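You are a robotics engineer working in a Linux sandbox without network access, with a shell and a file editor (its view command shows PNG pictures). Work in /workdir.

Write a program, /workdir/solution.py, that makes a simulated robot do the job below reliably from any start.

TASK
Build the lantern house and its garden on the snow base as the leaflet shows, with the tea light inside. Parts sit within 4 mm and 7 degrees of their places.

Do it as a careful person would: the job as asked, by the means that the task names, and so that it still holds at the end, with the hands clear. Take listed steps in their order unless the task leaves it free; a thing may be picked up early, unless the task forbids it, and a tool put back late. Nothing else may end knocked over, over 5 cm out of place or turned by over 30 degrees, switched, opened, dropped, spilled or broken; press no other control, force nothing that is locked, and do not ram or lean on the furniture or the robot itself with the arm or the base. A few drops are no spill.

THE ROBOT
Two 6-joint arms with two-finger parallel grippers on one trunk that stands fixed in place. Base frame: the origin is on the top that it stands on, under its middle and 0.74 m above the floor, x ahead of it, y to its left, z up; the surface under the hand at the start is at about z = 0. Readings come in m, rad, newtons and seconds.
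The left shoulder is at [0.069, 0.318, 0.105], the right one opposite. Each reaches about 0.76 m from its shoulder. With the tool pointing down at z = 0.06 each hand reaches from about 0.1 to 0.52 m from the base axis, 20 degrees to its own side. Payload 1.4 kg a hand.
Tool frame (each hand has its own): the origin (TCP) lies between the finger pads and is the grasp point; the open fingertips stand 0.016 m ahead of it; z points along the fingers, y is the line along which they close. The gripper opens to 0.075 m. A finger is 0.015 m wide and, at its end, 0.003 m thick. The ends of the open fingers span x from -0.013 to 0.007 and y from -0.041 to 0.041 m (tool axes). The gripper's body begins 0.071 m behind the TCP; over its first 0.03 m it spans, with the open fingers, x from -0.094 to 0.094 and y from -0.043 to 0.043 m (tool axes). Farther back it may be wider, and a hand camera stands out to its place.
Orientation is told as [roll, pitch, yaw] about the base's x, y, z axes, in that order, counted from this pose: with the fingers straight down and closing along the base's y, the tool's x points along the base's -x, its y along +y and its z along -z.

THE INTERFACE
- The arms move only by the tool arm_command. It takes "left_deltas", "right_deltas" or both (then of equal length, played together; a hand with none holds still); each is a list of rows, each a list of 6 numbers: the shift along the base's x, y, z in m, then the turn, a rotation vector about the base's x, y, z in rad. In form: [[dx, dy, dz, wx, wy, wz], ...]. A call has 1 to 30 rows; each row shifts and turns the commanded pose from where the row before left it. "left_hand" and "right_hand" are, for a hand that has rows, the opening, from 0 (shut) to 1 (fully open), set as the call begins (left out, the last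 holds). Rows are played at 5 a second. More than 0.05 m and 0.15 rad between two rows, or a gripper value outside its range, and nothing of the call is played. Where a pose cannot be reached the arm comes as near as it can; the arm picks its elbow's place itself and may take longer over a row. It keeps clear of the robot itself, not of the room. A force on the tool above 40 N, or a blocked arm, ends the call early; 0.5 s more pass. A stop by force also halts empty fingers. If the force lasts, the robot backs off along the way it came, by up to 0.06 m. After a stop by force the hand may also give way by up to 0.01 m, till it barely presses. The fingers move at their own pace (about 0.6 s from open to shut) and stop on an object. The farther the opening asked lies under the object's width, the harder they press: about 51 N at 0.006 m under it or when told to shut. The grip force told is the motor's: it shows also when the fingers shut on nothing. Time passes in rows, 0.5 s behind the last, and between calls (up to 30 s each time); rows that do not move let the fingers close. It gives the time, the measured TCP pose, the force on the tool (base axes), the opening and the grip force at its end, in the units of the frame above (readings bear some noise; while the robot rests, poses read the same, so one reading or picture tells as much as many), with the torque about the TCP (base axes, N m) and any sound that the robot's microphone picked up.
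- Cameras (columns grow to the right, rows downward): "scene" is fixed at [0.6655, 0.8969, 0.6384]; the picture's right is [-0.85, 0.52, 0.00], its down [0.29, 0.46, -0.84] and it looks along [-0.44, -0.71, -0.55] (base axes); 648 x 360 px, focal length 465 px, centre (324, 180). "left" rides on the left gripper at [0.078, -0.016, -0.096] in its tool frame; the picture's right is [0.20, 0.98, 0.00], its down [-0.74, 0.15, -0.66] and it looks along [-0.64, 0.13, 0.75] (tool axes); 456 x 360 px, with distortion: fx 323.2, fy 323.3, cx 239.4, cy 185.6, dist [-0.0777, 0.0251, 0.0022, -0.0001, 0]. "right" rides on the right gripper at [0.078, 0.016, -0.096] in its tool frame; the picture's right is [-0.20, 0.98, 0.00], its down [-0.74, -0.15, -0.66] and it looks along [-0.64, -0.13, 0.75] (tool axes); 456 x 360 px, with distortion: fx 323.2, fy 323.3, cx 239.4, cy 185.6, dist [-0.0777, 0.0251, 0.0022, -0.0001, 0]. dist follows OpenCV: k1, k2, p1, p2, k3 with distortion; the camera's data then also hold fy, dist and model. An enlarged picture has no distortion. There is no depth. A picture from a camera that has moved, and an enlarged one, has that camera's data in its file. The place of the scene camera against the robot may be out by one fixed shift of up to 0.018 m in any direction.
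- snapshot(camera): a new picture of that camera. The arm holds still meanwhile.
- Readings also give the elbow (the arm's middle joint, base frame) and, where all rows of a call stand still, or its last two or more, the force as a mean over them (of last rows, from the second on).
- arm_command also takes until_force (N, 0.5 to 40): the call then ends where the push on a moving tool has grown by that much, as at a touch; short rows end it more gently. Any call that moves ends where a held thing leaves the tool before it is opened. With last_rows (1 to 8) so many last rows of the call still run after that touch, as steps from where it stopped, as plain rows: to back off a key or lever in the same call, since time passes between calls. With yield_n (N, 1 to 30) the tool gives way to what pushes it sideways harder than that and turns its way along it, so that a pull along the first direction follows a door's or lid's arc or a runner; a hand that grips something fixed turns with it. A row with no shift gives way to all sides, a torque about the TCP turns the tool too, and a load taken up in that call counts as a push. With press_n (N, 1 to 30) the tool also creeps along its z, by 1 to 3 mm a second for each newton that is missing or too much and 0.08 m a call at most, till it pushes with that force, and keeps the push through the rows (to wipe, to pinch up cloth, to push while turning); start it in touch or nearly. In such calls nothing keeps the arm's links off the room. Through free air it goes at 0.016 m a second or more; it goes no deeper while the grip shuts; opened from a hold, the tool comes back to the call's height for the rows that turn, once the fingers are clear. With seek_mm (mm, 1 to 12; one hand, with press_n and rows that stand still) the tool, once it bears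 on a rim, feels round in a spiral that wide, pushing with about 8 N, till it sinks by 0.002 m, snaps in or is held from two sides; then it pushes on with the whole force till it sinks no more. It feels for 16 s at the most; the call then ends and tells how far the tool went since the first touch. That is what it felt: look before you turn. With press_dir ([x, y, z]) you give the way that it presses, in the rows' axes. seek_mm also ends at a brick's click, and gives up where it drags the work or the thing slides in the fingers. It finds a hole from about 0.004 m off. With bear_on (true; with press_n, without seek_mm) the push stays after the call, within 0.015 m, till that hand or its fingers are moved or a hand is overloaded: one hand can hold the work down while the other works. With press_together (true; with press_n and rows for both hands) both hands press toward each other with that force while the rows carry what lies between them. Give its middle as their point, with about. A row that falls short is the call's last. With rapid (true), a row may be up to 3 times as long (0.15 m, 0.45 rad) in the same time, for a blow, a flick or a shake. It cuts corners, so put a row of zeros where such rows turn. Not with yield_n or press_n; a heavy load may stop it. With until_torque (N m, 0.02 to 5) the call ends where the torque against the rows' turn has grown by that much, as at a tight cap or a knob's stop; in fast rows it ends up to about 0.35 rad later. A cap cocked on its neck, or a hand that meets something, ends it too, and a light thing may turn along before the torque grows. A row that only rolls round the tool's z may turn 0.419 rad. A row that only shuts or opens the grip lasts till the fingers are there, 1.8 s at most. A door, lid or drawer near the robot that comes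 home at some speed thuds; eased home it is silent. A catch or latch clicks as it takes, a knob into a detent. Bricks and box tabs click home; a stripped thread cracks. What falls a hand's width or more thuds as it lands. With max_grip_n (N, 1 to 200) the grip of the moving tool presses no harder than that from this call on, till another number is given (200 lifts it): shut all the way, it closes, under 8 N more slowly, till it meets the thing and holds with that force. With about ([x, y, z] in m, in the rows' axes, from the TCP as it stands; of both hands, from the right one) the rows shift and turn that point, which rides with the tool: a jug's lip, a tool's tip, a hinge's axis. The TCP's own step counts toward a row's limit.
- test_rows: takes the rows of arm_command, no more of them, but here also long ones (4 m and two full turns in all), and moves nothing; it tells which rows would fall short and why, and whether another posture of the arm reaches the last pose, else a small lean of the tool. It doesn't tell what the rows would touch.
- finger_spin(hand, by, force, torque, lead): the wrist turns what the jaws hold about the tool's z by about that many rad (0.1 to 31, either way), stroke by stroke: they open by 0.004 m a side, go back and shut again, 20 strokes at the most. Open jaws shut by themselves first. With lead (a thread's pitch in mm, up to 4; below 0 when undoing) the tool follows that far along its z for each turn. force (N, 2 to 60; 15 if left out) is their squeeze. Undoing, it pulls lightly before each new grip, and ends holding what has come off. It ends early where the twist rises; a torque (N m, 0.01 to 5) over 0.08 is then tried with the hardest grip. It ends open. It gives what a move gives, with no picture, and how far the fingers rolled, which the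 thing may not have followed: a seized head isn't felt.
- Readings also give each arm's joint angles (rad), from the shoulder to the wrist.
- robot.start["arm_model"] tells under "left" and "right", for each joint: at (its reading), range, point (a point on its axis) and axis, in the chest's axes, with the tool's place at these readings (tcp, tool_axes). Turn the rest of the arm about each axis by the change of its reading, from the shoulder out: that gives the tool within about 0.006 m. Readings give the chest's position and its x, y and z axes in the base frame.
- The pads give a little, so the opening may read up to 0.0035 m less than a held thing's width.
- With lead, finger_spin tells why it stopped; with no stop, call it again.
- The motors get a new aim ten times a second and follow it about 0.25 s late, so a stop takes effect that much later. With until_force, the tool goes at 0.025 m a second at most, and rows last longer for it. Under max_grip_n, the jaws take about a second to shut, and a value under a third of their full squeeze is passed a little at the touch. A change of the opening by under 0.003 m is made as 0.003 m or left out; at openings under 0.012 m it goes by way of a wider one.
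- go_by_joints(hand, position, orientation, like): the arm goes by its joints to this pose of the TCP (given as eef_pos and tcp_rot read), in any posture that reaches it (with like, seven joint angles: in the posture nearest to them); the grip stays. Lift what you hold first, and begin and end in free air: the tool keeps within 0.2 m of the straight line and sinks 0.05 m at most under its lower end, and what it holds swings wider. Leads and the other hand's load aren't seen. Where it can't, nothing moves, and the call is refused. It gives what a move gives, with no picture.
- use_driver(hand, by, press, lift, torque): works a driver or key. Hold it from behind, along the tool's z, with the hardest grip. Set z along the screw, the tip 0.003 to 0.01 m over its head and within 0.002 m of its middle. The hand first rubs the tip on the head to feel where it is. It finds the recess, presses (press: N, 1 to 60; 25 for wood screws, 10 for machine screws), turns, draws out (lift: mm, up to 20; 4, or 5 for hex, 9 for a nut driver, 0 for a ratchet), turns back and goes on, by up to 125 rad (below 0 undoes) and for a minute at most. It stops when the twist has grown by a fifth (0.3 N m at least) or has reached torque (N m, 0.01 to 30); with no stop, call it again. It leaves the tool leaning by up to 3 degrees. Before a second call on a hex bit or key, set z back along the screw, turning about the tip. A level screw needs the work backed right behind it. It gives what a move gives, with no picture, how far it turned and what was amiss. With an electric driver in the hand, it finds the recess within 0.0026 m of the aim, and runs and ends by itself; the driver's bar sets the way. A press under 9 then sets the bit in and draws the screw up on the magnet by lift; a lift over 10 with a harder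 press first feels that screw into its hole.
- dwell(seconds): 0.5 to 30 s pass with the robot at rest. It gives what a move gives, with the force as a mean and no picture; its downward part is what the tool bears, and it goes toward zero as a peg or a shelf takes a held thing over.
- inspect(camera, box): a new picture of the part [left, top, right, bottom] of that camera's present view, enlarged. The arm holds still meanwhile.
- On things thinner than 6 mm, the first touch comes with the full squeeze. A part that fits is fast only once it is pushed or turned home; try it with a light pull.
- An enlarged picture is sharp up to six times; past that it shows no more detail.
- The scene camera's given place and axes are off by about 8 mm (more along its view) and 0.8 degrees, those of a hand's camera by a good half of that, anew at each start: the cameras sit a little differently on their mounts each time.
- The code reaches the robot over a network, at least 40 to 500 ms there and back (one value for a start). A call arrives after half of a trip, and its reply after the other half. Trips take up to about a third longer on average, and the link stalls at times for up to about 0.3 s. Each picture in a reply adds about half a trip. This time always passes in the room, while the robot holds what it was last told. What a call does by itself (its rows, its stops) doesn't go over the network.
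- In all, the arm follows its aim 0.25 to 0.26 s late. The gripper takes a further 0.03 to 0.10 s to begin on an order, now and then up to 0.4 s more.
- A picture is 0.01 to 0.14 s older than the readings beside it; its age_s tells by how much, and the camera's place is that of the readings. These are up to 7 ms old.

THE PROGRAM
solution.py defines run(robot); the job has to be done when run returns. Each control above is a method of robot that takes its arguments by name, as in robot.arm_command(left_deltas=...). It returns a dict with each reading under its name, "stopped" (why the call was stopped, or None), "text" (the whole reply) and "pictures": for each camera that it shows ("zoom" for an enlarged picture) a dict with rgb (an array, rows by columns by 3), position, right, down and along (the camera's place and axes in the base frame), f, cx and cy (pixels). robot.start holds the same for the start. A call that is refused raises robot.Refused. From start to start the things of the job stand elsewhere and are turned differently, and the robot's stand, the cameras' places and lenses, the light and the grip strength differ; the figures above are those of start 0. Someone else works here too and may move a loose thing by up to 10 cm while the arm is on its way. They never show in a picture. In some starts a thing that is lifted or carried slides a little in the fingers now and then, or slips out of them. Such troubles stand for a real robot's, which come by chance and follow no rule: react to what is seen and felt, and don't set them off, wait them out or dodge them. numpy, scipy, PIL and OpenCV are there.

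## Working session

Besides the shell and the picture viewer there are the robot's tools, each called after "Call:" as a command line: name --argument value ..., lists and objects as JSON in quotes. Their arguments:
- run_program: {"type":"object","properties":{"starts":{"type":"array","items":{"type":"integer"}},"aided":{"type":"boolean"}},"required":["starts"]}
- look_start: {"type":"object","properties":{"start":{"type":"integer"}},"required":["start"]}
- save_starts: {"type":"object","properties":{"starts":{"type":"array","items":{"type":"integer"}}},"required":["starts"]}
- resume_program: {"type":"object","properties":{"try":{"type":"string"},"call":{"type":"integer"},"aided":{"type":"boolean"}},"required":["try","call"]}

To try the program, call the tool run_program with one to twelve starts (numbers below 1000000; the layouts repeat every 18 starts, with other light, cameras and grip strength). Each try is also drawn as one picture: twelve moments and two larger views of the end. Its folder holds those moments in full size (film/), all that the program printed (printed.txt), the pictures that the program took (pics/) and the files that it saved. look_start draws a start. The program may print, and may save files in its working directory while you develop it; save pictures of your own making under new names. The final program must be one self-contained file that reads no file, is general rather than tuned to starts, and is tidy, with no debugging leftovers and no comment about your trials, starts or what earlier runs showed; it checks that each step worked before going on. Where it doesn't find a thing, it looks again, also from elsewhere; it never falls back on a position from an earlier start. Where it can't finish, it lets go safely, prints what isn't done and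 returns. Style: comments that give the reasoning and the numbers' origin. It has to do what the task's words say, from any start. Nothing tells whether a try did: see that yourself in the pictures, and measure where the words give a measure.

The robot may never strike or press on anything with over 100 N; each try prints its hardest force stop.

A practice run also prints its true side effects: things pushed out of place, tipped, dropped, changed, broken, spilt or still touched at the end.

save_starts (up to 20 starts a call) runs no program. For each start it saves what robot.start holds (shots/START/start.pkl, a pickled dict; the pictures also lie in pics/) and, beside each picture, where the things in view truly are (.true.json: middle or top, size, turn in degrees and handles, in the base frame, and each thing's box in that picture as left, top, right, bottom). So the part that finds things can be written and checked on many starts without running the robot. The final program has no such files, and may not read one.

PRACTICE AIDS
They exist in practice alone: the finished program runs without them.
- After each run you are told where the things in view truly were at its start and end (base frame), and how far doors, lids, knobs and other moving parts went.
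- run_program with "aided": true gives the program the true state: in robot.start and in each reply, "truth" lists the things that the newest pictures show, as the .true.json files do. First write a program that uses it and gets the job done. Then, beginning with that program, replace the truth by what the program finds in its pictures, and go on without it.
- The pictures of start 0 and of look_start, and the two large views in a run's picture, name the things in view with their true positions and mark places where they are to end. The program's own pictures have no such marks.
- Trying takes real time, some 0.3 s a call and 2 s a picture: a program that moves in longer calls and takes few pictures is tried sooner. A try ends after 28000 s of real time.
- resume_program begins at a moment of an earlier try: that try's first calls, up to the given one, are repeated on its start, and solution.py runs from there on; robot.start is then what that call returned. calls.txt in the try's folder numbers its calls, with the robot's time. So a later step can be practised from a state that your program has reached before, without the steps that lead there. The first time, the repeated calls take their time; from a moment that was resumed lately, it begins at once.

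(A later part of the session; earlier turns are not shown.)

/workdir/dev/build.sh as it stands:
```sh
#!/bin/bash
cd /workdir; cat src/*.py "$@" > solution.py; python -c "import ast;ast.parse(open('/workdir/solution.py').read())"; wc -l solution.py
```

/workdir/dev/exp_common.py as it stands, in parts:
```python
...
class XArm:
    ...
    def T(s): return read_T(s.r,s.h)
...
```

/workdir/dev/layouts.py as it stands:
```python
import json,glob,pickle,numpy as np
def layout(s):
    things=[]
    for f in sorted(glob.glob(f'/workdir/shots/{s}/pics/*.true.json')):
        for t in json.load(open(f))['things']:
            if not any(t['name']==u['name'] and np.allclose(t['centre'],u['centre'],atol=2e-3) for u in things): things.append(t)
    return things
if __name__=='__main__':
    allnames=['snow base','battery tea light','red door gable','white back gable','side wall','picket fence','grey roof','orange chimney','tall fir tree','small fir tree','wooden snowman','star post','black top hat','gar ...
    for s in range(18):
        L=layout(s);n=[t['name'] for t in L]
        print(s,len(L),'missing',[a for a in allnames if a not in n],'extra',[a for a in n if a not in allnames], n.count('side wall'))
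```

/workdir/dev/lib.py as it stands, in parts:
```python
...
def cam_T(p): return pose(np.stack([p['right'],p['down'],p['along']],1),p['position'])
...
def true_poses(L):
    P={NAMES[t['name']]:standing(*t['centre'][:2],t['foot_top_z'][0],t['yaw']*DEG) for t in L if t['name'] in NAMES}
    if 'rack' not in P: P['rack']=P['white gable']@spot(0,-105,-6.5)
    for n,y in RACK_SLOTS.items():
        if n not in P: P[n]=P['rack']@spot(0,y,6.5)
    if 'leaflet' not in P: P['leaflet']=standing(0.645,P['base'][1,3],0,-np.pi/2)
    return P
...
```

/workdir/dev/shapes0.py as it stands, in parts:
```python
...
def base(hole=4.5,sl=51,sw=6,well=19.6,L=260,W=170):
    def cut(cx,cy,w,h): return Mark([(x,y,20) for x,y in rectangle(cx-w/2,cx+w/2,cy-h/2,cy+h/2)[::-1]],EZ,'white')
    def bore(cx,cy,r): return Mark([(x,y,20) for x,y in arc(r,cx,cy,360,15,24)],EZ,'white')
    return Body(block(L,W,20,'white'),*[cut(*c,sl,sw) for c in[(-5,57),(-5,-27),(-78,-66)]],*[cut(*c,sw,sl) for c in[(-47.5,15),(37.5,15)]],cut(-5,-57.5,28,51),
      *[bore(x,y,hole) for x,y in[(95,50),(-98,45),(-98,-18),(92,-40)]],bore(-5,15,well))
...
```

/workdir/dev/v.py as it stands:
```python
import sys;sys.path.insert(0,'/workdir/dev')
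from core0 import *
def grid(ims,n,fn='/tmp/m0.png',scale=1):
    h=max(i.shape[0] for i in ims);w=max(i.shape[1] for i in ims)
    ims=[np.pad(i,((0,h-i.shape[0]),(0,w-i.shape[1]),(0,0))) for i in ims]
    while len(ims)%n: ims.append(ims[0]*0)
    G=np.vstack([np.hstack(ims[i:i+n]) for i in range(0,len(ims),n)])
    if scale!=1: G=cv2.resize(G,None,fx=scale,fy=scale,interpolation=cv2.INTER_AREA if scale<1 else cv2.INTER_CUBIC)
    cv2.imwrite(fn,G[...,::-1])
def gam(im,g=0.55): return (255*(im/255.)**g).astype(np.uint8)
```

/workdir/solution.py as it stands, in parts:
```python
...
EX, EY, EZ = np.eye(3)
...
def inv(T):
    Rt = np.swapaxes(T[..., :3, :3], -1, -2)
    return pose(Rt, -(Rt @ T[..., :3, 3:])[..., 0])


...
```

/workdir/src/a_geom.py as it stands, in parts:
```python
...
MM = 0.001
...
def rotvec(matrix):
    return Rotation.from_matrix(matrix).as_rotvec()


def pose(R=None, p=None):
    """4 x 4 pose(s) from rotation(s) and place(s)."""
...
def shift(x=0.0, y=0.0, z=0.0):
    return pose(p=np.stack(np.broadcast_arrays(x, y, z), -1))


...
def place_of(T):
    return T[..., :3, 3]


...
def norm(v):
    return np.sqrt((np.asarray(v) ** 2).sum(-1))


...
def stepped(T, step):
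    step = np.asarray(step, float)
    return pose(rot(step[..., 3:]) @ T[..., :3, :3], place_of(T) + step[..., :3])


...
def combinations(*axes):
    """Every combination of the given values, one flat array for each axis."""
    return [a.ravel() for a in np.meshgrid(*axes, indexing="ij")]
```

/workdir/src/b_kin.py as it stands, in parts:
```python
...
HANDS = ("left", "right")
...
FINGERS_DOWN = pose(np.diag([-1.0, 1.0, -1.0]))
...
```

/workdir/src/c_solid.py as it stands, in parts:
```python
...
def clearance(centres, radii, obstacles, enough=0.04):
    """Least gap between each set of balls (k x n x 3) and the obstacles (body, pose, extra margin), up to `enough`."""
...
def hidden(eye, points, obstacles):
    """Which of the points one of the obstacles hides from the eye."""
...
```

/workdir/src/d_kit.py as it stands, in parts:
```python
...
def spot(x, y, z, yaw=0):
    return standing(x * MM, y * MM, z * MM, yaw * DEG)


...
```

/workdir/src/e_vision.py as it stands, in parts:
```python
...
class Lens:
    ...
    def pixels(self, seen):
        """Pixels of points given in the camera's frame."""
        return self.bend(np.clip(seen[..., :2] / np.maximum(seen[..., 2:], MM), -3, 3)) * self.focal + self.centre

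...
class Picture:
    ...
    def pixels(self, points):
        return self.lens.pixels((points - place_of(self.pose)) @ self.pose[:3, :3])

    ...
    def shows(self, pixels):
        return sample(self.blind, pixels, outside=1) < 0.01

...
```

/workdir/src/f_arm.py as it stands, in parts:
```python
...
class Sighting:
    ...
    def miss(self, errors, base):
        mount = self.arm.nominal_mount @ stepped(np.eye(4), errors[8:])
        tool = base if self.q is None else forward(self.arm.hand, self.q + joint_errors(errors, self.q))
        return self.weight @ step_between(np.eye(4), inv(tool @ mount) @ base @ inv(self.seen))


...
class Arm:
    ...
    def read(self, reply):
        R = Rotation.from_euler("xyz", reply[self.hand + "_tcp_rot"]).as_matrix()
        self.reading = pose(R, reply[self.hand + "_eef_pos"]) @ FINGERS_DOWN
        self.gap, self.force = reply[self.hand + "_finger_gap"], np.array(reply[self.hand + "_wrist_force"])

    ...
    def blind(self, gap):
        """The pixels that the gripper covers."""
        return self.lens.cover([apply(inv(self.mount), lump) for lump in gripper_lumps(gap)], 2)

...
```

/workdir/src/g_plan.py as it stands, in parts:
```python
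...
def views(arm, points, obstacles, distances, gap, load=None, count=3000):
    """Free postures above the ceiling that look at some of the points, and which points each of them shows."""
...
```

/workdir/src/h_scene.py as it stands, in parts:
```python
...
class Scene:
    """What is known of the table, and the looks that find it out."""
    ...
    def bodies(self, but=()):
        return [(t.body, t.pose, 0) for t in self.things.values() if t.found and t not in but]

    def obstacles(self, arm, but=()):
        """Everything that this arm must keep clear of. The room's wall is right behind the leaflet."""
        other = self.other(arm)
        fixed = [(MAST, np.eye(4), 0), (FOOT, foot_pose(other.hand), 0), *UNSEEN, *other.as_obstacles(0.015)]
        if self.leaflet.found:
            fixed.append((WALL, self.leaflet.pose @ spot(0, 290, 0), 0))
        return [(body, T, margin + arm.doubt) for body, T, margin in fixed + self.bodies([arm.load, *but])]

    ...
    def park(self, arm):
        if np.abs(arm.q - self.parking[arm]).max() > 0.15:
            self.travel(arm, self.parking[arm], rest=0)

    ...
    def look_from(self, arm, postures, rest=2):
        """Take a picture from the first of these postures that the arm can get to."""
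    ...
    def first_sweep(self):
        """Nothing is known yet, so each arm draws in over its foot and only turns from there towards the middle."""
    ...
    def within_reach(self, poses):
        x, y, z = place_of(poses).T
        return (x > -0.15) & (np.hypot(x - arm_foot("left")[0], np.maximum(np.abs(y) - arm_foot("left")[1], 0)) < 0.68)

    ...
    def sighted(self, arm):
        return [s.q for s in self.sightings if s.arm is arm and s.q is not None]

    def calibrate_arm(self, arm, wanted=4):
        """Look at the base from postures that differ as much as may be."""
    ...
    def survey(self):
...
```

View /tmp/m0.png

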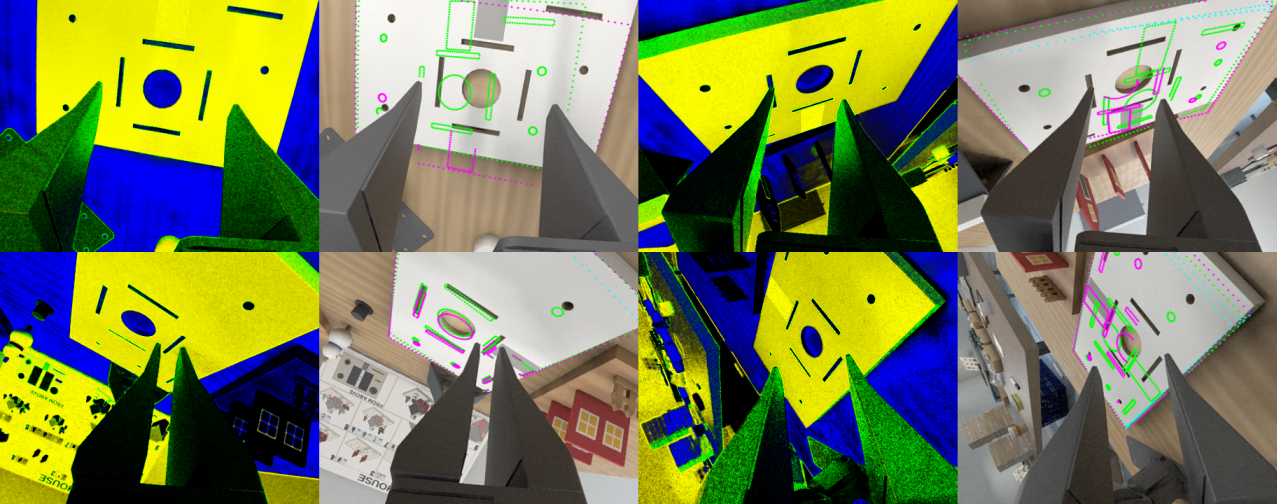

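```bash
cd /workdir && cat >> src/h_scene.py <<'E'

    def table_points(self):
        """Places on the table, within reach, where a loose thing could stand."""
        x, y = combinations(np.arange(-0.1, 0.72, 0.03), np.arange(-0.69, 0.7, 0.03))
        points = np.stack([x, y, 0.02 + 0 * x], 1)
        walls = UNSEEN + [(WALL, self.leaflet.pose @ spot(0, 290, 0), 0), (MAST, np.eye(4), 0)]
        walls.append((WALL, self.leaflet.pose @ spot(0, 600, 0), 0))
        return points[self.within_reach(pose(p=points)) & (clearance(points[:, None], np.zeros(1), walls) > 0.02)]

    def look_around(self, points, shots, distances=(0.3, 0.45)):
        """Take the picture that shows most of those points that the shots show least."""
        wanted = np.ones(len(points))
        for shot in shots:
            eye = place_of(shot.pose)
            shown = shot.shows(shot.pixels(points)) & ~hidden(eye, points + 0.01 * EZ, self.bodies())
            wanted *= 1 - shown * np.clip(1.3 - norm(points - eye), 0, 0.8)
        options = []
        for arm in self.arms:
            q, shown = views(arm, points, self.obstacles(arm), distances, arm.gap, count=10000)
            gain = (shown @ wanted) * (1 if self.shots[-1].arm is arm else 0.8)
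            if len(q) and not arm.doubt:
                options.append((gain.max(), arm, q[np.argsort(-gain)]))
        for _, arm, postures in sorted(options, key=lambda option: -option[0]):
            shot = self.look_from(arm, postures)
            if shot:
                return shot
E
cat > dev/common.py <<'E'


import pickle, time
np.set_printoptions(precision=4,suppress=True,linewidth=170)
def pack(s): return (s.rgb.astype(np.uint8),s.lens.focal,s.lens.centre,s.lens.distortion,s.pose,s.blind.astype(np.uint8),s.arm.hand,s.q,s.gap,s.reading)
class Spy:
    def __init__(s,robot): s.r=robot;s.start=robot.start;s.Refused=robot.Refused;s.truth={};s.note(robot.start);s.n=0
    def note(s,r):
        for x in r.get('truth',[]): s.truth[(x['name'],round(x['centre'][0],2),round(x['centre'][1],2))]=x
    def __getattr__(s,k):
        def f(**kw):
            r=getattr(s.r,k)(**kw);s.note(r);s.last=r;s.n+=1
            if k=='arm_command' and (r['stopped'] or 'reach' in r['text']):print('  !',s.n,r['stopped'],[l[:200] for l in r['text'].splitlines() if 'reach' in l])
            return r
        return f
E
cat > dev/e6.py <<'E'
def run(robot):
    robot=Spy(robot);t=time.process_time();sc=Scene(robot)
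    try:
        sc.survey();n=len(sc.shots)
        for k in range(4): sc.look_around(sc.table_points(),sc.shots)
        for a in sc.arms: sc.park(a)
        print(n,len(sc.shots),[len(sc.sighted(a)) for a in sc.arms],np.round([norm(x.miss(x.arm.errors,sc.base.pose)) for x in sc.sightings],1),place_of(sc.base.pose),'cpu',round(time.process_time()-t),'t',robot.last['time'])
    except Trouble as e: print('TROUBLE',e)
    pickle.dump(([pack(s) for s in sc.shots],list(robot.truth.values()),sc.base.pose,sc.leaflet.pose,[(a.errors,a.nominal_mount) for a in sc.arms]),open('out.pkl','wb'))
E
dev/build.sh dev/common.py dev/e6.py
cat > dev/fake.py <<'E'
# kinematic stand-in, no pictures
from lib import *
class Fake:
    def __init__(s,n):
        s.start=pickle.load(open(f'/workdir/shots/{n}/start.pkl','rb'));s.r=dict(s.start);s.rows=0
        s.T={h:pose(Rotation.from_euler('xyz',s.r[h+'_tcp_rot']).as_matrix(),s.r[h+'_eef_pos'])@FINGERS_DOWN for h in HANDS}
    def arm_command(s,**kw):
        for h in HANDS:
            for row in kw.get(h+'_deltas',[]):
                assert norm(row[:3])<=0.05 and norm(row[3:])<=0.15,row
                s.T[h]=stepped(s.T[h],row);s.rows+=1
            if h+'_hand' in kw:s.r[h+'_finger_gap']=kw[h+'_hand']*0.075
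            s.r[h+'_eef_pos']=s.T[h][:3,3];s.r[h+'_tcp_rot']=Rotation.from_matrix((s.T[h]@FINGERS_DOWN)[:3,:3]).as_euler('xyz')
        s.r['text']='';s.r['stopped']=None;return s.r
    def snapshot(s,camera):
        h=camera;st=s.start;M=inv(pose(Rotation.from_euler('xyz',st[h+'_tcp_rot']).as_matrix(),st[h+'_eef_pos'])@FINGERS_DOWN)@cam_T(st['pictures'][h]);C=s.T[h]@M
        return dict(pictures={h:{**st['pictures'][h],'position':C[:3,3],'right':C[:3,0],'down':C[:3,1],'along':C[:3,2]}})
if __name__=='__main__':
  for n in(0,8,5,16):
    R=Fake(n);t=time.time();sc=Scene(R);P=true_poses(layout(n));sc.first_sweep();sc.base.pose=P['base'];sc.leaflet.pose=P['leaflet']
    def sb(shot): sc.sightings.append(type('S',(),dict(arm=shot.arm,q=shot.q))())
    sc.sight_base=sb;print(n,len(sc.sightings),len(sc.shots),R.rows,round(time.time()-t,1))
    for a in sc.arms: sc.calibrate_arm(a);print(a.hand,len(sc.sighted(a)),R.rows,round(time.time()-t,1),[round(float(norm(place_of(s.pose)-place_of(P['base']))),2) for s in sc.shots[-4:]])
    for k in range(3): sc.look_around(sc.table_points(),sc.shots)
    print([s.arm.hand for s in sc.shots[-3:]],R.rows,round(time.time()-t,1))
E
cd dev; python fake.py
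```

```text
1342 solution.pyTraceback (most recent call last):
  File "/workdir/dev/fake.py", line 20, in <module>
    R=Fake(n);t=time.time();sc=Scene(R);P=true_poses(layout(n));sc.first_sweep();sc.base.pose=P['base'];sc.leaflet.pose=P['leaflet']
                               ~~~~~^^^
  File "/workdir/src/h_scene.py", line 21, in __init__
    self.sightings += Shot(arm, robot.start["pictures"][arm.hand]).sight_fingers()
                      ~~~~~~~~~~~~~~~~~~~~~~~~~~~~~~~~~~~~~~~~~~~~~~~~~~~~~~~~~~^^
  File "/workdir/src/f_arm.py", line 160, in sight_fingers
    starts = stepped(tool, np.c_[np.stack(combinations(*[np.linspace(-7, 7, 5) * MM] * 2), 1) @ self.pose[:3, :2].T, np.zeros((25, 4))])
  File "/workdir/src/a_geom.py", line 94, in stepped
    return pose(rot(step[..., 3:]) @ T[..., :3, :3], place_of(T) + step[..., :3])
                ~~~^^^^^^^^^^^^^^^
  File "/workdir/src/a_geom.py", line 19, in rot
    return Rotation.from_rotvec(vector).as_matrix()
           ~~~~~~~~~~~~~~~~~~~~^^^^^^^^
  File "scipy/spatial/transform/_rotation.pyx", line 1280, in scipy.spatial.transform._rotation.Rotation.from_rotvec
ValueError: Expected `rot_vec` to have shape (3,) or (N, 3), got (25, 4)
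```

```bash
cd /workdir && python - <<'E'
s=open('src/a_geom.py').read()
s=s.replace("    return Rotation.from_rotvec(vector).as_matrix()","    return Rotation.from_rotvec(np.reshape(vector, (-1, 3))).as_matrix().reshape(np.shape(vector) + (3,))")
s=s.replace("    return Rotation.from_matrix(matrix).as_rotvec()","    return Rotation.from_matrix(matrix.reshape(-1, 3, 3)).as_rotvec().reshape(matrix.shape[:-1])")
open('src/a_geom.py','w').write(s)
s=open('src/f_arm.py').read()
s=s.replace("""        starts = stepped(tool, np.c_[np.stack(combinations(*[np.linspace(-7, 7, 5) * MM] * 2), 1) @ self.pose[:3, :2].T, np.zeros((25, 4))])
""","""        starts = self.pose @ shift(*combinations(*[np.linspace(-7, 7, 5) * MM] * 2)) @ inv(self.pose) @ tool
""")
open('src/f_arm.py','w').write(s)
E
cd dev; python fake.py
```

```text
0 2 6 162 0.8
left 0 162 1.3 [0.53, 0.56, 0.69, 0.7]
right 0 162 1.9 [0.53, 0.56, 0.69, 0.7]
['left', 'right', 'right'] 162 2.1
8 2 7 172 0.8
left 0 172 1.4 [0.52, 0.5, 0.51, 0.55]
right 0 172 1.9 [0.52, 0.5, 0.51, 0.55]
['right', 'right', 'right'] 172 2.1
5 2 6 162 0.8
left 0 162 1.3 [0.52, 0.56, 0.62, 0.64]
right 0 162 1.9 [0.52, 0.56, 0.62, 0.64]
['left', 'right', 'right'] 162 2.1
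16 2 5 139 0.8
left 0 139 1.3 [0.55, 0.54, 0.55, 0.57]
right 0 139 1.8 [0.55, 0.54, 0.55, 0.57]
['right', 'right', 'right'] 139 2.0
```

```bash
cd /workdir; wc -l src/*.py dev/*.py; cat src/a_geom.py src/b_kin.py src/c_solid.py
```

```text
   106 src/a_geom.py
    68 src/b_kin.py
   229 src/c_solid.py
   162 src/d_kit.py
    58 src/d_tool.py
   258 src/e_vision.py
   163 src/f_arm.py
   113 src/g_plan.py
   161 src/h_scene.py
    17 dev/a3.py
    35 dev/a4.py
    27 dev/a5.py
    19 dev/a6.py
    11 dev/a7.py
    16 dev/c1.py
    15 dev/common.py
    74 dev/core0.py
    21 dev/draw_layouts.py
    17 dev/e1.py
    20 dev/e2.py
    25 dev/e3.py
    39 dev/e4.py
    62 dev/e5.py
     9 dev/e6.py
    75 dev/exp_common.py
    25 dev/fake.py
    22 dev/kin0.py
    12 dev/layouts.py
    22 dev/leaf.py
    22 dev/lib.py
    10 dev/m1.py
    19 dev/m2.py
    39 dev/m3.py
    41 dev/m4.py
    17 dev/m5.py
   439 dev/old_solution_e5.py
     6 dev/parts.py
    16 dev/s1.py
    43 dev/shapes0.py
    18 dev/t1.py
    39 dev/t2.py
    24 dev/t3.py
    31 dev/t4.py
    11 dev/t5.py
    10 dev/v.py
    24 dev/vlib.py
    63 dev/xlib.py
  2753 total
import copy

import cv2
import numpy as np
from scipy.optimize import least_squares
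from scipy.sparse.csgraph import dijkstra
from scipy.spatial.distance import cdist
from scipy.spatial.transform import Rotation

MM = 0.001
DEG = np.pi / 180
EX, EY, EZ = np.eye(3)
RANDOM = np.random.default_rng(0)


# ---------------------------------------------------------------- geometry

def rot(vector):
    return Rotation.from_rotvec(np.reshape(vector, (-1, 3))).as_matrix().reshape(np.shape(vector) + (3,))


def rotvec(matrix):
    return Rotation.from_matrix(matrix.reshape(-1, 3, 3)).as_rotvec().reshape(matrix.shape[:-1])


def pose(R=None, p=None):
    """4 x 4 pose(s) from rotation(s) and place(s)."""
    R = np.eye(3) if R is None else np.asarray(R, float)
    p = np.zeros(3) if p is None else np.asarray(p, float)
    T = np.zeros(np.broadcast_shapes(R.shape[:-2], p.shape[:-1]) + (4, 4))
    T[..., :3, :3], T[..., :3, 3], T[..., 3, 3] = R, p, 1
    return T


def turn(axis, angle):
    """Pose(s) turned about coordinate axis 0, 1 or 2."""
    c, s = np.cos(angle), np.sin(angle)
    T = np.zeros(np.shape(angle) + (4, 4))
    i, j = (axis + 1) % 3, (axis + 2) % 3
    T[..., axis, axis] = T[..., 3, 3] = 1
    T[..., i, i], T[..., i, j], T[..., j, i], T[..., j, j] = c, -s, s, c
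    return T


def shift(x=0.0, y=0.0, z=0.0):
    return pose(p=np.stack(np.broadcast_arrays(x, y, z), -1))


def standing(x, y, z=0.0, yaw=0.0):
    return shift(x, y, z) @ turn(2, yaw)


def inv(T):
    Rt = np.swapaxes(T[..., :3, :3], -1, -2)
    return pose(Rt, -(Rt @ T[..., :3, 3:])[..., 0])


def apply(T, points):
    """Points (n x 3) carried by one pose, or by each of a stack of poses."""
    return points @ np.swapaxes(T[..., :3, :3], -1, -2) + T[..., None, :3, 3]


def place_of(T):
    return T[..., :3, 3]


def yaw_of(T):
    return np.arctan2(T[..., 1, 0], T[..., 0, 0])


def tilt_of(T):
    return np.arccos(np.clip(T[..., 2, 2], -1, 1))


def norm(v):
    return np.sqrt((np.asarray(v) ** 2).sum(-1))


def unit(v):
    return v / np.maximum(norm(v), 1e-12)[..., None]


def wrap(angle):
    return (angle + np.pi) % (2 * np.pi) - np.pi


def step_between(A, B):
    """Shift and turn (base axes) that lead from pose A to pose B: a row of arm_command."""
    return np.concatenate([place_of(B) - place_of(A), rotvec(B[..., :3, :3] @ np.swapaxes(A[..., :3, :3], -1, -2))], -1)


def stepped(T, step):
    step = np.asarray(step, float)
    return pose(rot(step[..., 3:]) @ T[..., :3, :3], place_of(T) + step[..., :3])


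def line(A, B, length, angle):
    """Poses from just after A up to B, at most `length` and `angle` apart."""
    step = step_between(A, B)
    n = int(max(1, np.ceil(max(norm(step[:3]) / length, norm(step[3:]) / angle) - 1e-6)))
    return stepped(A, np.arange(1, n + 1)[:, None] / n * step)


def combinations(*axes):
    """Every combination of the given values, one flat array for each axis."""
    return [a.ravel() for a in np.meshgrid(*axes, indexing="ij")]


# ---------------------------------------------------------------- the arms
# Link lengths and joint ranges are those of robot.start["arm_model"], brought to the upright posture.

HANDS = ("left", "right")
SIDE = {"left": 1, "right": -1}
UPPER_ARM, FOREARM, WRIST_DROP = 0.264, (0.245, 0.06), 0.074
SHOULDER_OFFSET = 0.02
WRIST_TO_TCP = np.array([-0.044, 0.0, -0.1663])
JOINT_LOW = np.array([-2.583, -1.536, 0.035, -1.536, 0.035, -2.059])
JOINT_HIGH = np.array([3.019, 2.059, 3.054, 1.536, 3.107, 2.059])
FINGERS_DOWN = pose(np.diag([-1.0, 1.0, -1.0]))
FULL_GAP = 0.075


def arm_foot(hand):
    return np.array([0.06, 0.3 * SIDE[hand], 0.105])


def link_frames(hand, q):
    """Frames of upper arm, forearm, wrist link and tool for joint angles q (... x 6)."""
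    s = -SIDE[hand]                                      # the left arm counts three joints the other way
    upper = pose(p=arm_foot(hand)) @ turn(2, s * q[..., 0]) @ shift(x=SHOULDER_OFFSET) @ turn(1, q[..., 1])
    fore = upper @ shift(z=UPPER_ARM) @ turn(1, q[..., 2] - np.pi / 2)
    wrist = fore @ shift(FOREARM[0], 0, FOREARM[1]) @ turn(1, q[..., 3] - np.pi / 2) @ shift(z=-WRIST_DROP)
    tool = (wrist @ turn(0, -s * (q[..., 4] - np.pi / 2)) @ turn(2, -s * q[..., 5])
            @ pose(p=WRIST_TO_TCP) @ FINGERS_DOWN)
    return upper, fore, wrist, tool


def forward(hand, q):
    return link_frames(hand, q)[-1]


def inverse(hand, T):
    """Joint angles for tool pose(s) T, and how far (rad) they stay from the ends of their ranges."""
    s = -SIDE[hand]
    R = (T @ FINGERS_DOWN)[..., :3, :3]
    w = place_of(T) - R @ WRIST_TO_TCP - arm_foot(hand)
    swing = np.arctan2(w[..., 1], w[..., 0])
    M = turn(2, -swing)[..., :3, :3] @ R
    pitch = np.arctan2(M[..., 0, 2], M[..., 2, 2])
    side = -np.arcsin(np.clip(M[..., 1, 2], -1, 1))
    roll = np.arctan2(M[..., 1, 0], M[..., 1, 1])
    x = np.hypot(w[..., 0], w[..., 1]) - SHOULDER_OFFSET + WRIST_DROP * np.sin(pitch)
    z = w[..., 2] + WRIST_DROP * np.cos(pitch)
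    fore = np.hypot(*FOREARM)
    cos_bend = (x * x + z * z - UPPER_ARM ** 2 - fore ** 2) / (2 * UPPER_ARM * fore)
    bend = np.arccos(np.clip(cos_bend, -1, 1))
    q2 = np.arctan2(x, z) - np.arctan2(fore * np.sin(bend), UPPER_ARM + fore * np.cos(bend))
    q3 = bend + np.arctan2(FOREARM[1], FOREARM[0])
    q = np.stack([s * swing, q2, q3, wrap(pitch - q2 - q3 + np.pi), np.pi / 2 - s * side, -s * roll], -1)
    return q, np.where(np.abs(cos_bend) < 1, joint_room(q), -1.0)


def hand_reach(q):
    """How far out from the shoulder the elbow lies, and from the elbow the wrist's last joint."""
    pitch = q[..., 1] + q[..., 2]
    fore = FOREARM[0] * np.sin(pitch) - FOREARM[1] * np.cos(pitch) + WRIST_DROP * np.sin(pitch + q[..., 3])
    return UPPER_ARM * np.sin(q[..., 1]), fore


def joint_room(q):
    """Distance (rad) from the joints' ends. Singular postures count as ends: a nearly straight elbow, a wrist bent
    far aside and a wrist over the foot."""
    room = np.minimum(q - JOINT_LOW, JOINT_HIGH - q).min(-1)
    return np.min([room, q[..., 2] - 0.5, 1.1 - np.abs(q[..., 4] - np.pi / 2), 10 * (sum(hand_reach(q)) - 0.02)], 0)


# ---------------------------------------------------------------- paints
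# Brightness when lit, red against green and blue against green (logarithms, for a picture scaled to white), then how
# far brightness and colour stray. Measured on the things in pictures from both hands, under different lights.

WHITE = (0.05, -0.01, 0.01, 0.2, 0.05)
RED = (-0.9, 0.87, 0.05, 0.3, 0.14)
DARK_GREEN = (-1.0, -0.45, -0.23, 0.3, 0.1)
LIGHT_GREEN = (-0.75, -0.34, -0.48, 0.3, 0.09)
ORANGE = (-0.7, 0.52, -0.42, 0.35, 0.11)
GOLD = (-0.5, 0.27, -0.9, 0.35, 0.2)
AMBER = (-0.45, 0.24, -0.55, 0.3, 0.12)
BLUE = (-0.75, -0.42, 0.52, 0.35, 0.2)
SLATE = (-1.05, -0.07, 0.09, 0.3, 0.05)
BLACK = (-1.25, -0.01, 0.02, 0.3, 0.07)
WOOD = (-0.7, 0.28, -0.31, 0.3, 0.07)
BEECH = (-0.55, 0.25, -0.28, 0.3, 0.05)
OAK = (-0.5, 0.16, -0.22, 0.25, 0.05)


# ---------------------------------------------------------------- solids
# A solid gives distances (for clearance and for what hides what), points on its skin (for colours and for carried
# things) and edges (for fitting it into a picture). An edge is a row of five vectors and a colour: its place, its
# direction, the normals of its two faces, and the way out of the solid.

def along(corners, spacing, closed=True):
    """Points spread along a polygon, and the direction of its side at each."""
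    points, directions = [], []
    for a, b in zip(corners, np.roll(corners, -1, 0) if closed else corners[1:]):
        n = max(1, int(round(norm(b - a) / spacing)))
        points.append(a + ((np.arange(n) + 0.5) / n)[:, None] * (b - a))
        directions.append(np.tile(unit(b - a), (n, 1)))
    return np.vstack(points), np.vstack(directions)


def edge_rows(point, direction, face_a, face_b, out=None):
    out = face_a + face_b if out is None else out
    return np.stack(np.broadcast_arrays(point, direction, face_a, face_b, out), -2).reshape(-1, 5, 3)


def carried(T, rows):
    """Rows of one place and some directions, seen from the frame that T leads to."""
    rows = rows @ T[:3, :3].T
    rows[:, 0] += place_of(T)
    return rows


def swept(vectors, angles):
    """Vectors turned about z by each of the angles."""
    return apply(turn(2, angles), vectors)


class Solid:
    """An outline (mm, in x and z, anticlockwise) extruded along y or, with no thickness, turned about z."""
    CELL, BORDER = 0.4 * MM, 0.02

    def __init__(self, outline, thickness=None, paint=WHITE, at=None):
        flat = np.array(outline, float) * MM
        self.corners = np.insert(flat, 1, 0, 1)
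        self.half = None if thickness is None else thickness * MM / 2
        self.paint, self.at = paint, np.eye(4) if at is None else at
        self.size = np.ptp(flat, axis=0).max()
        if not self.half:
            flat = np.vstack([flat, flat[::-1] * [-1, 1]])
        self.low, self.high = flat.min(0) - self.BORDER, flat.max(0) + self.BORDER
        self.cell = max(self.CELL, self.size / 400)
        mask = np.zeros(np.ceil((self.high - self.low) / self.cell).astype(int)[::-1] + 1, np.uint8)
        cv2.fillPoly(mask, [np.round((flat - self.low) / self.cell * 16).astype(np.int32)], 1, shift=4)
        outside, inside = (cv2.distanceTransform(m, cv2.DIST_L2, cv2.DIST_MASK_PRECISE) for m in (1 - mask, mask))
        self.table = np.where(mask, 1 - inside, outside) * self.cell

    def distance(self, points):
        """Signed distance from the solid."""
        points = (points - place_of(self.at)) @ self.at[:3, :3]
        u = points[..., 0] if self.half else np.hypot(points[..., 0], points[..., 1])
        v = points[..., 2]
        uc, vc = np.clip(u, self.low[0], self.high[0]), np.clip(v, self.low[1], self.high[1])
        d = self.table[((vc - self.low[1]) / self.cell + 0.5).astype(int), ((uc - self.low[0]) / self.cell + 0.5).astype(int)]
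        d = d + 0.85 * np.hypot(u - uc, v - vc)
        if not self.half:
            return d
        e = np.abs(points[..., 1]) - self.half
        return np.minimum(np.maximum(d, e), 0) + np.hypot(np.maximum(d, 0), np.maximum(e, 0))

    def skin(self, spacing):
        """Rows of a point on the surface and the normal there, about evenly spread."""
        rim, direction = along(self.corners, spacing, closed=bool(self.half))
        rows = np.stack([rim, np.cross(EY, direction)], 1)
        if self.half:
            x, z = combinations(*(np.arange(a + spacing / 2, b, spacing) for a, b in zip(rim.min(0)[::2], rim.max(0)[::2])))
            grid = np.stack([x, 0 * x, z], -1)
            grid = grid[self.distance(apply(self.at, grid)) < 0]
            layers = along(np.outer([-1, 1], self.half * EY), spacing, closed=False)[0]
            rows = [rows + [y, 0 * y] for y in layers]
            rows += [np.stack([grid + s * self.half * EY, 0 * grid + s * EY], 1) for s in (-1, 1)]
        else:
            rows = [swept(row, np.linspace(0, 2 * np.pi, int(2 * np.pi * row[0, 0] / spacing) + 1, endpoint=False) + k)
                    for k, row in enumerate(rows)]
        return carried(self.at, np.vstack(rows))

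    def edges(self, coarseness=1):
        spacing = max(2 * MM, self.size / 45) * coarseness
        point, direction = along(self.corners, spacing, closed=bool(self.half))
        normal = np.cross(EY, direction)
        ahead = unit(np.roll(self.corners, -1, 0) - self.corners)
        behind = np.roll(ahead, 1, 0)
        convex = np.cross(ahead, behind)[:, 1] > 1e-6
        if not self.half:
            convex &= self.corners[:, 0] > 0
        corner, before, after = self.corners[convex], np.cross(EY, behind[convex]), np.cross(EY, ahead[convex])
        if self.half:
            rows = [edge_rows(point + s * self.half * EY, direction, s * EY, normal) for s in (-1, 1)]
            rows += [edge_rows(corner + y, EY, before, after)
                     for y in along(np.outer([-1, 1], self.half * EY), spacing, closed=False)[0]]
        else:
            half_facet = coarseness * np.pi / 48
            a = np.arange(half_facet, 2 * np.pi, 2 * half_facet)
            rows = [edge_rows(swept(point, a), swept(direction, a), swept(normal, a - half_facet), swept(normal, a + half_facet)),
                    edge_rows(swept(corner, a), swept(EY[None], a), swept(before, a), swept(after, a))]
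        return carried(self.at, np.vstack(rows))


class Mark:
    """A line (mm) drawn on a flat face; seen from the side of `facing`, the paint lies to its left."""

    def __init__(self, corners, facing, paint, closed=True):
        self.corners, self.facing, self.paint, self.closed = np.array(corners, float) * MM, facing, paint, closed
        self.at = np.eye(4)

    def edges(self):
        point, direction = along(self.corners, 2.5 * MM, self.closed)
        return carried(self.at, edge_rows(point, direction, self.facing, np.zeros(3), np.cross(direction, self.facing)))


class Body:
    """The shape of a thing: solids, and marks on them, in one frame. Its sketch is a coarse set of its main edges."""

    def __init__(self, *pieces):
        self.pieces = pieces
        self.solids = [p for p in pieces if isinstance(p, Solid)]
        self.skin, self.skin_paint = painted(self.solids, [s.skin(max(4 * MM, s.size / 18)) for s in self.solids])
        self.edges, self.edge_paint = painted(pieces, [p.edges() for p in pieces])
        plain = [s for s in self.solids if s.size > 5 * MM]
        self.sketch, self.sketch_paint = painted(plain, [s.edges(coarseness=4) for s in plain])
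        self.middle = (self.edges[:, 0].min(0) + self.edges[:, 0].max(0)) / 2
        self.radius = norm(self.edges[:, 0] - self.middle).max()

    def distance(self, points):
        return np.min([np.ones(points.shape[:-1])] + [s.distance(points) for s in self.solids], 0)

    def pieces_at(self, T):
        pieces = [copy.copy(p) for p in self.pieces]
        for piece in pieces:
            piece.at = T @ piece.at
        return pieces


def painted(pieces, rows):
    """The rows of all the pieces in one array, and the paint of each row."""
    paints = np.repeat([p.paint for p in pieces], [len(r) for r in rows], 0)
    return np.vstack(rows or [np.zeros((0, 2, 3))]), paints.astype(np.float32)


class Balls:
    """A cluster of balls that can stand in for a body as an obstacle."""

    def __init__(self, centres, radii):
        self.centres, self.radii, self.middle = centres, radii, centres.mean(0)
        self.radius = (norm(centres - self.middle) + radii).max()

    def distance(self, points):
        return (cdist(points.reshape(-1, 3), self.centres) - self.radii).min(1).reshape(points.shape[:-1])


def rectangle(x0, x1, z0, z1):
    return [(x0, z0), (x1, z0), (x1, z1), (x0, z1)]


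def arc(radius, x, z, first, last, count):
    return [(x + radius * np.cos(a), z + radius * np.sin(a)) for a in np.linspace(first, last, count) * DEG]


def mirrored(right_half):
    return right_half + [(-x, z) for x, z in right_half[::-1] if x > 0]


def block(length, width, height, paint=WHITE):
    return Solid(rectangle(-length / 2, length / 2, 0, height), width, paint)


def turned(profile, paint=WHITE, at=None):
    return Solid([(0, profile[0][1])] + profile + [(0, profile[-1][1])], None, paint, at)


def rod(radius, z0, z1, paint=WHITE, at=None):
    return turned([(radius, z0), (radius, z1)], paint, at)


def clearance(centres, radii, obstacles, enough=0.04):
    """Least gap between each set of balls (k x n x 3) and the obstacles (body, pose, extra margin), up to `enough`."""
    gaps = np.full(centres.shape[:2], float(enough))
    flat = centres.reshape(-1, 3)
    all_radii = np.tile(radii, len(centres))
    squares = (flat ** 2).sum(-1)
    for body, T, margin in obstacles:
        middle = apply(T, body.middle[None])[0]
        near = np.nonzero(squares - 2 * flat @ middle + middle @ middle < (body.radius + margin + enough + all_radii) ** 2)[0]
        if len(near):
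            d = body.distance(apply(inv(T), flat[near])) - all_radii[near] - margin
            gaps.flat[near] = np.minimum(gaps.flat[near], d)
    return gaps.min(1)


def hidden(eye, points, obstacles):
    """Which of the points one of the obstacles hides from the eye."""
    length = norm(eye - points)
    ray = (eye - points) / length[:, None]
    result = np.zeros(len(points), bool)
    for body, T, _ in obstacles:
        to_middle = apply(T, body.middle[None])[0] - points
        nearest = (to_middle * ray).sum(1)
        half_chord = np.sqrt(np.maximum(body.radius ** 2 - (to_middle ** 2).sum(1) + nearest ** 2, 0))
        first, last = np.maximum(nearest - half_chord, 0), np.minimum(nearest + half_chord, length)
        k = np.nonzero((last > first) & ~result)[0]
        steps = first[k, None] + (last - first)[k, None] * np.linspace(0, 1, 40) ** 1.4
        samples = points[k, None] + steps[..., None] * ray[k, None]
        result[k] = (body.distance(apply(inv(T), samples)) <= 0).any(1)
    return result
```

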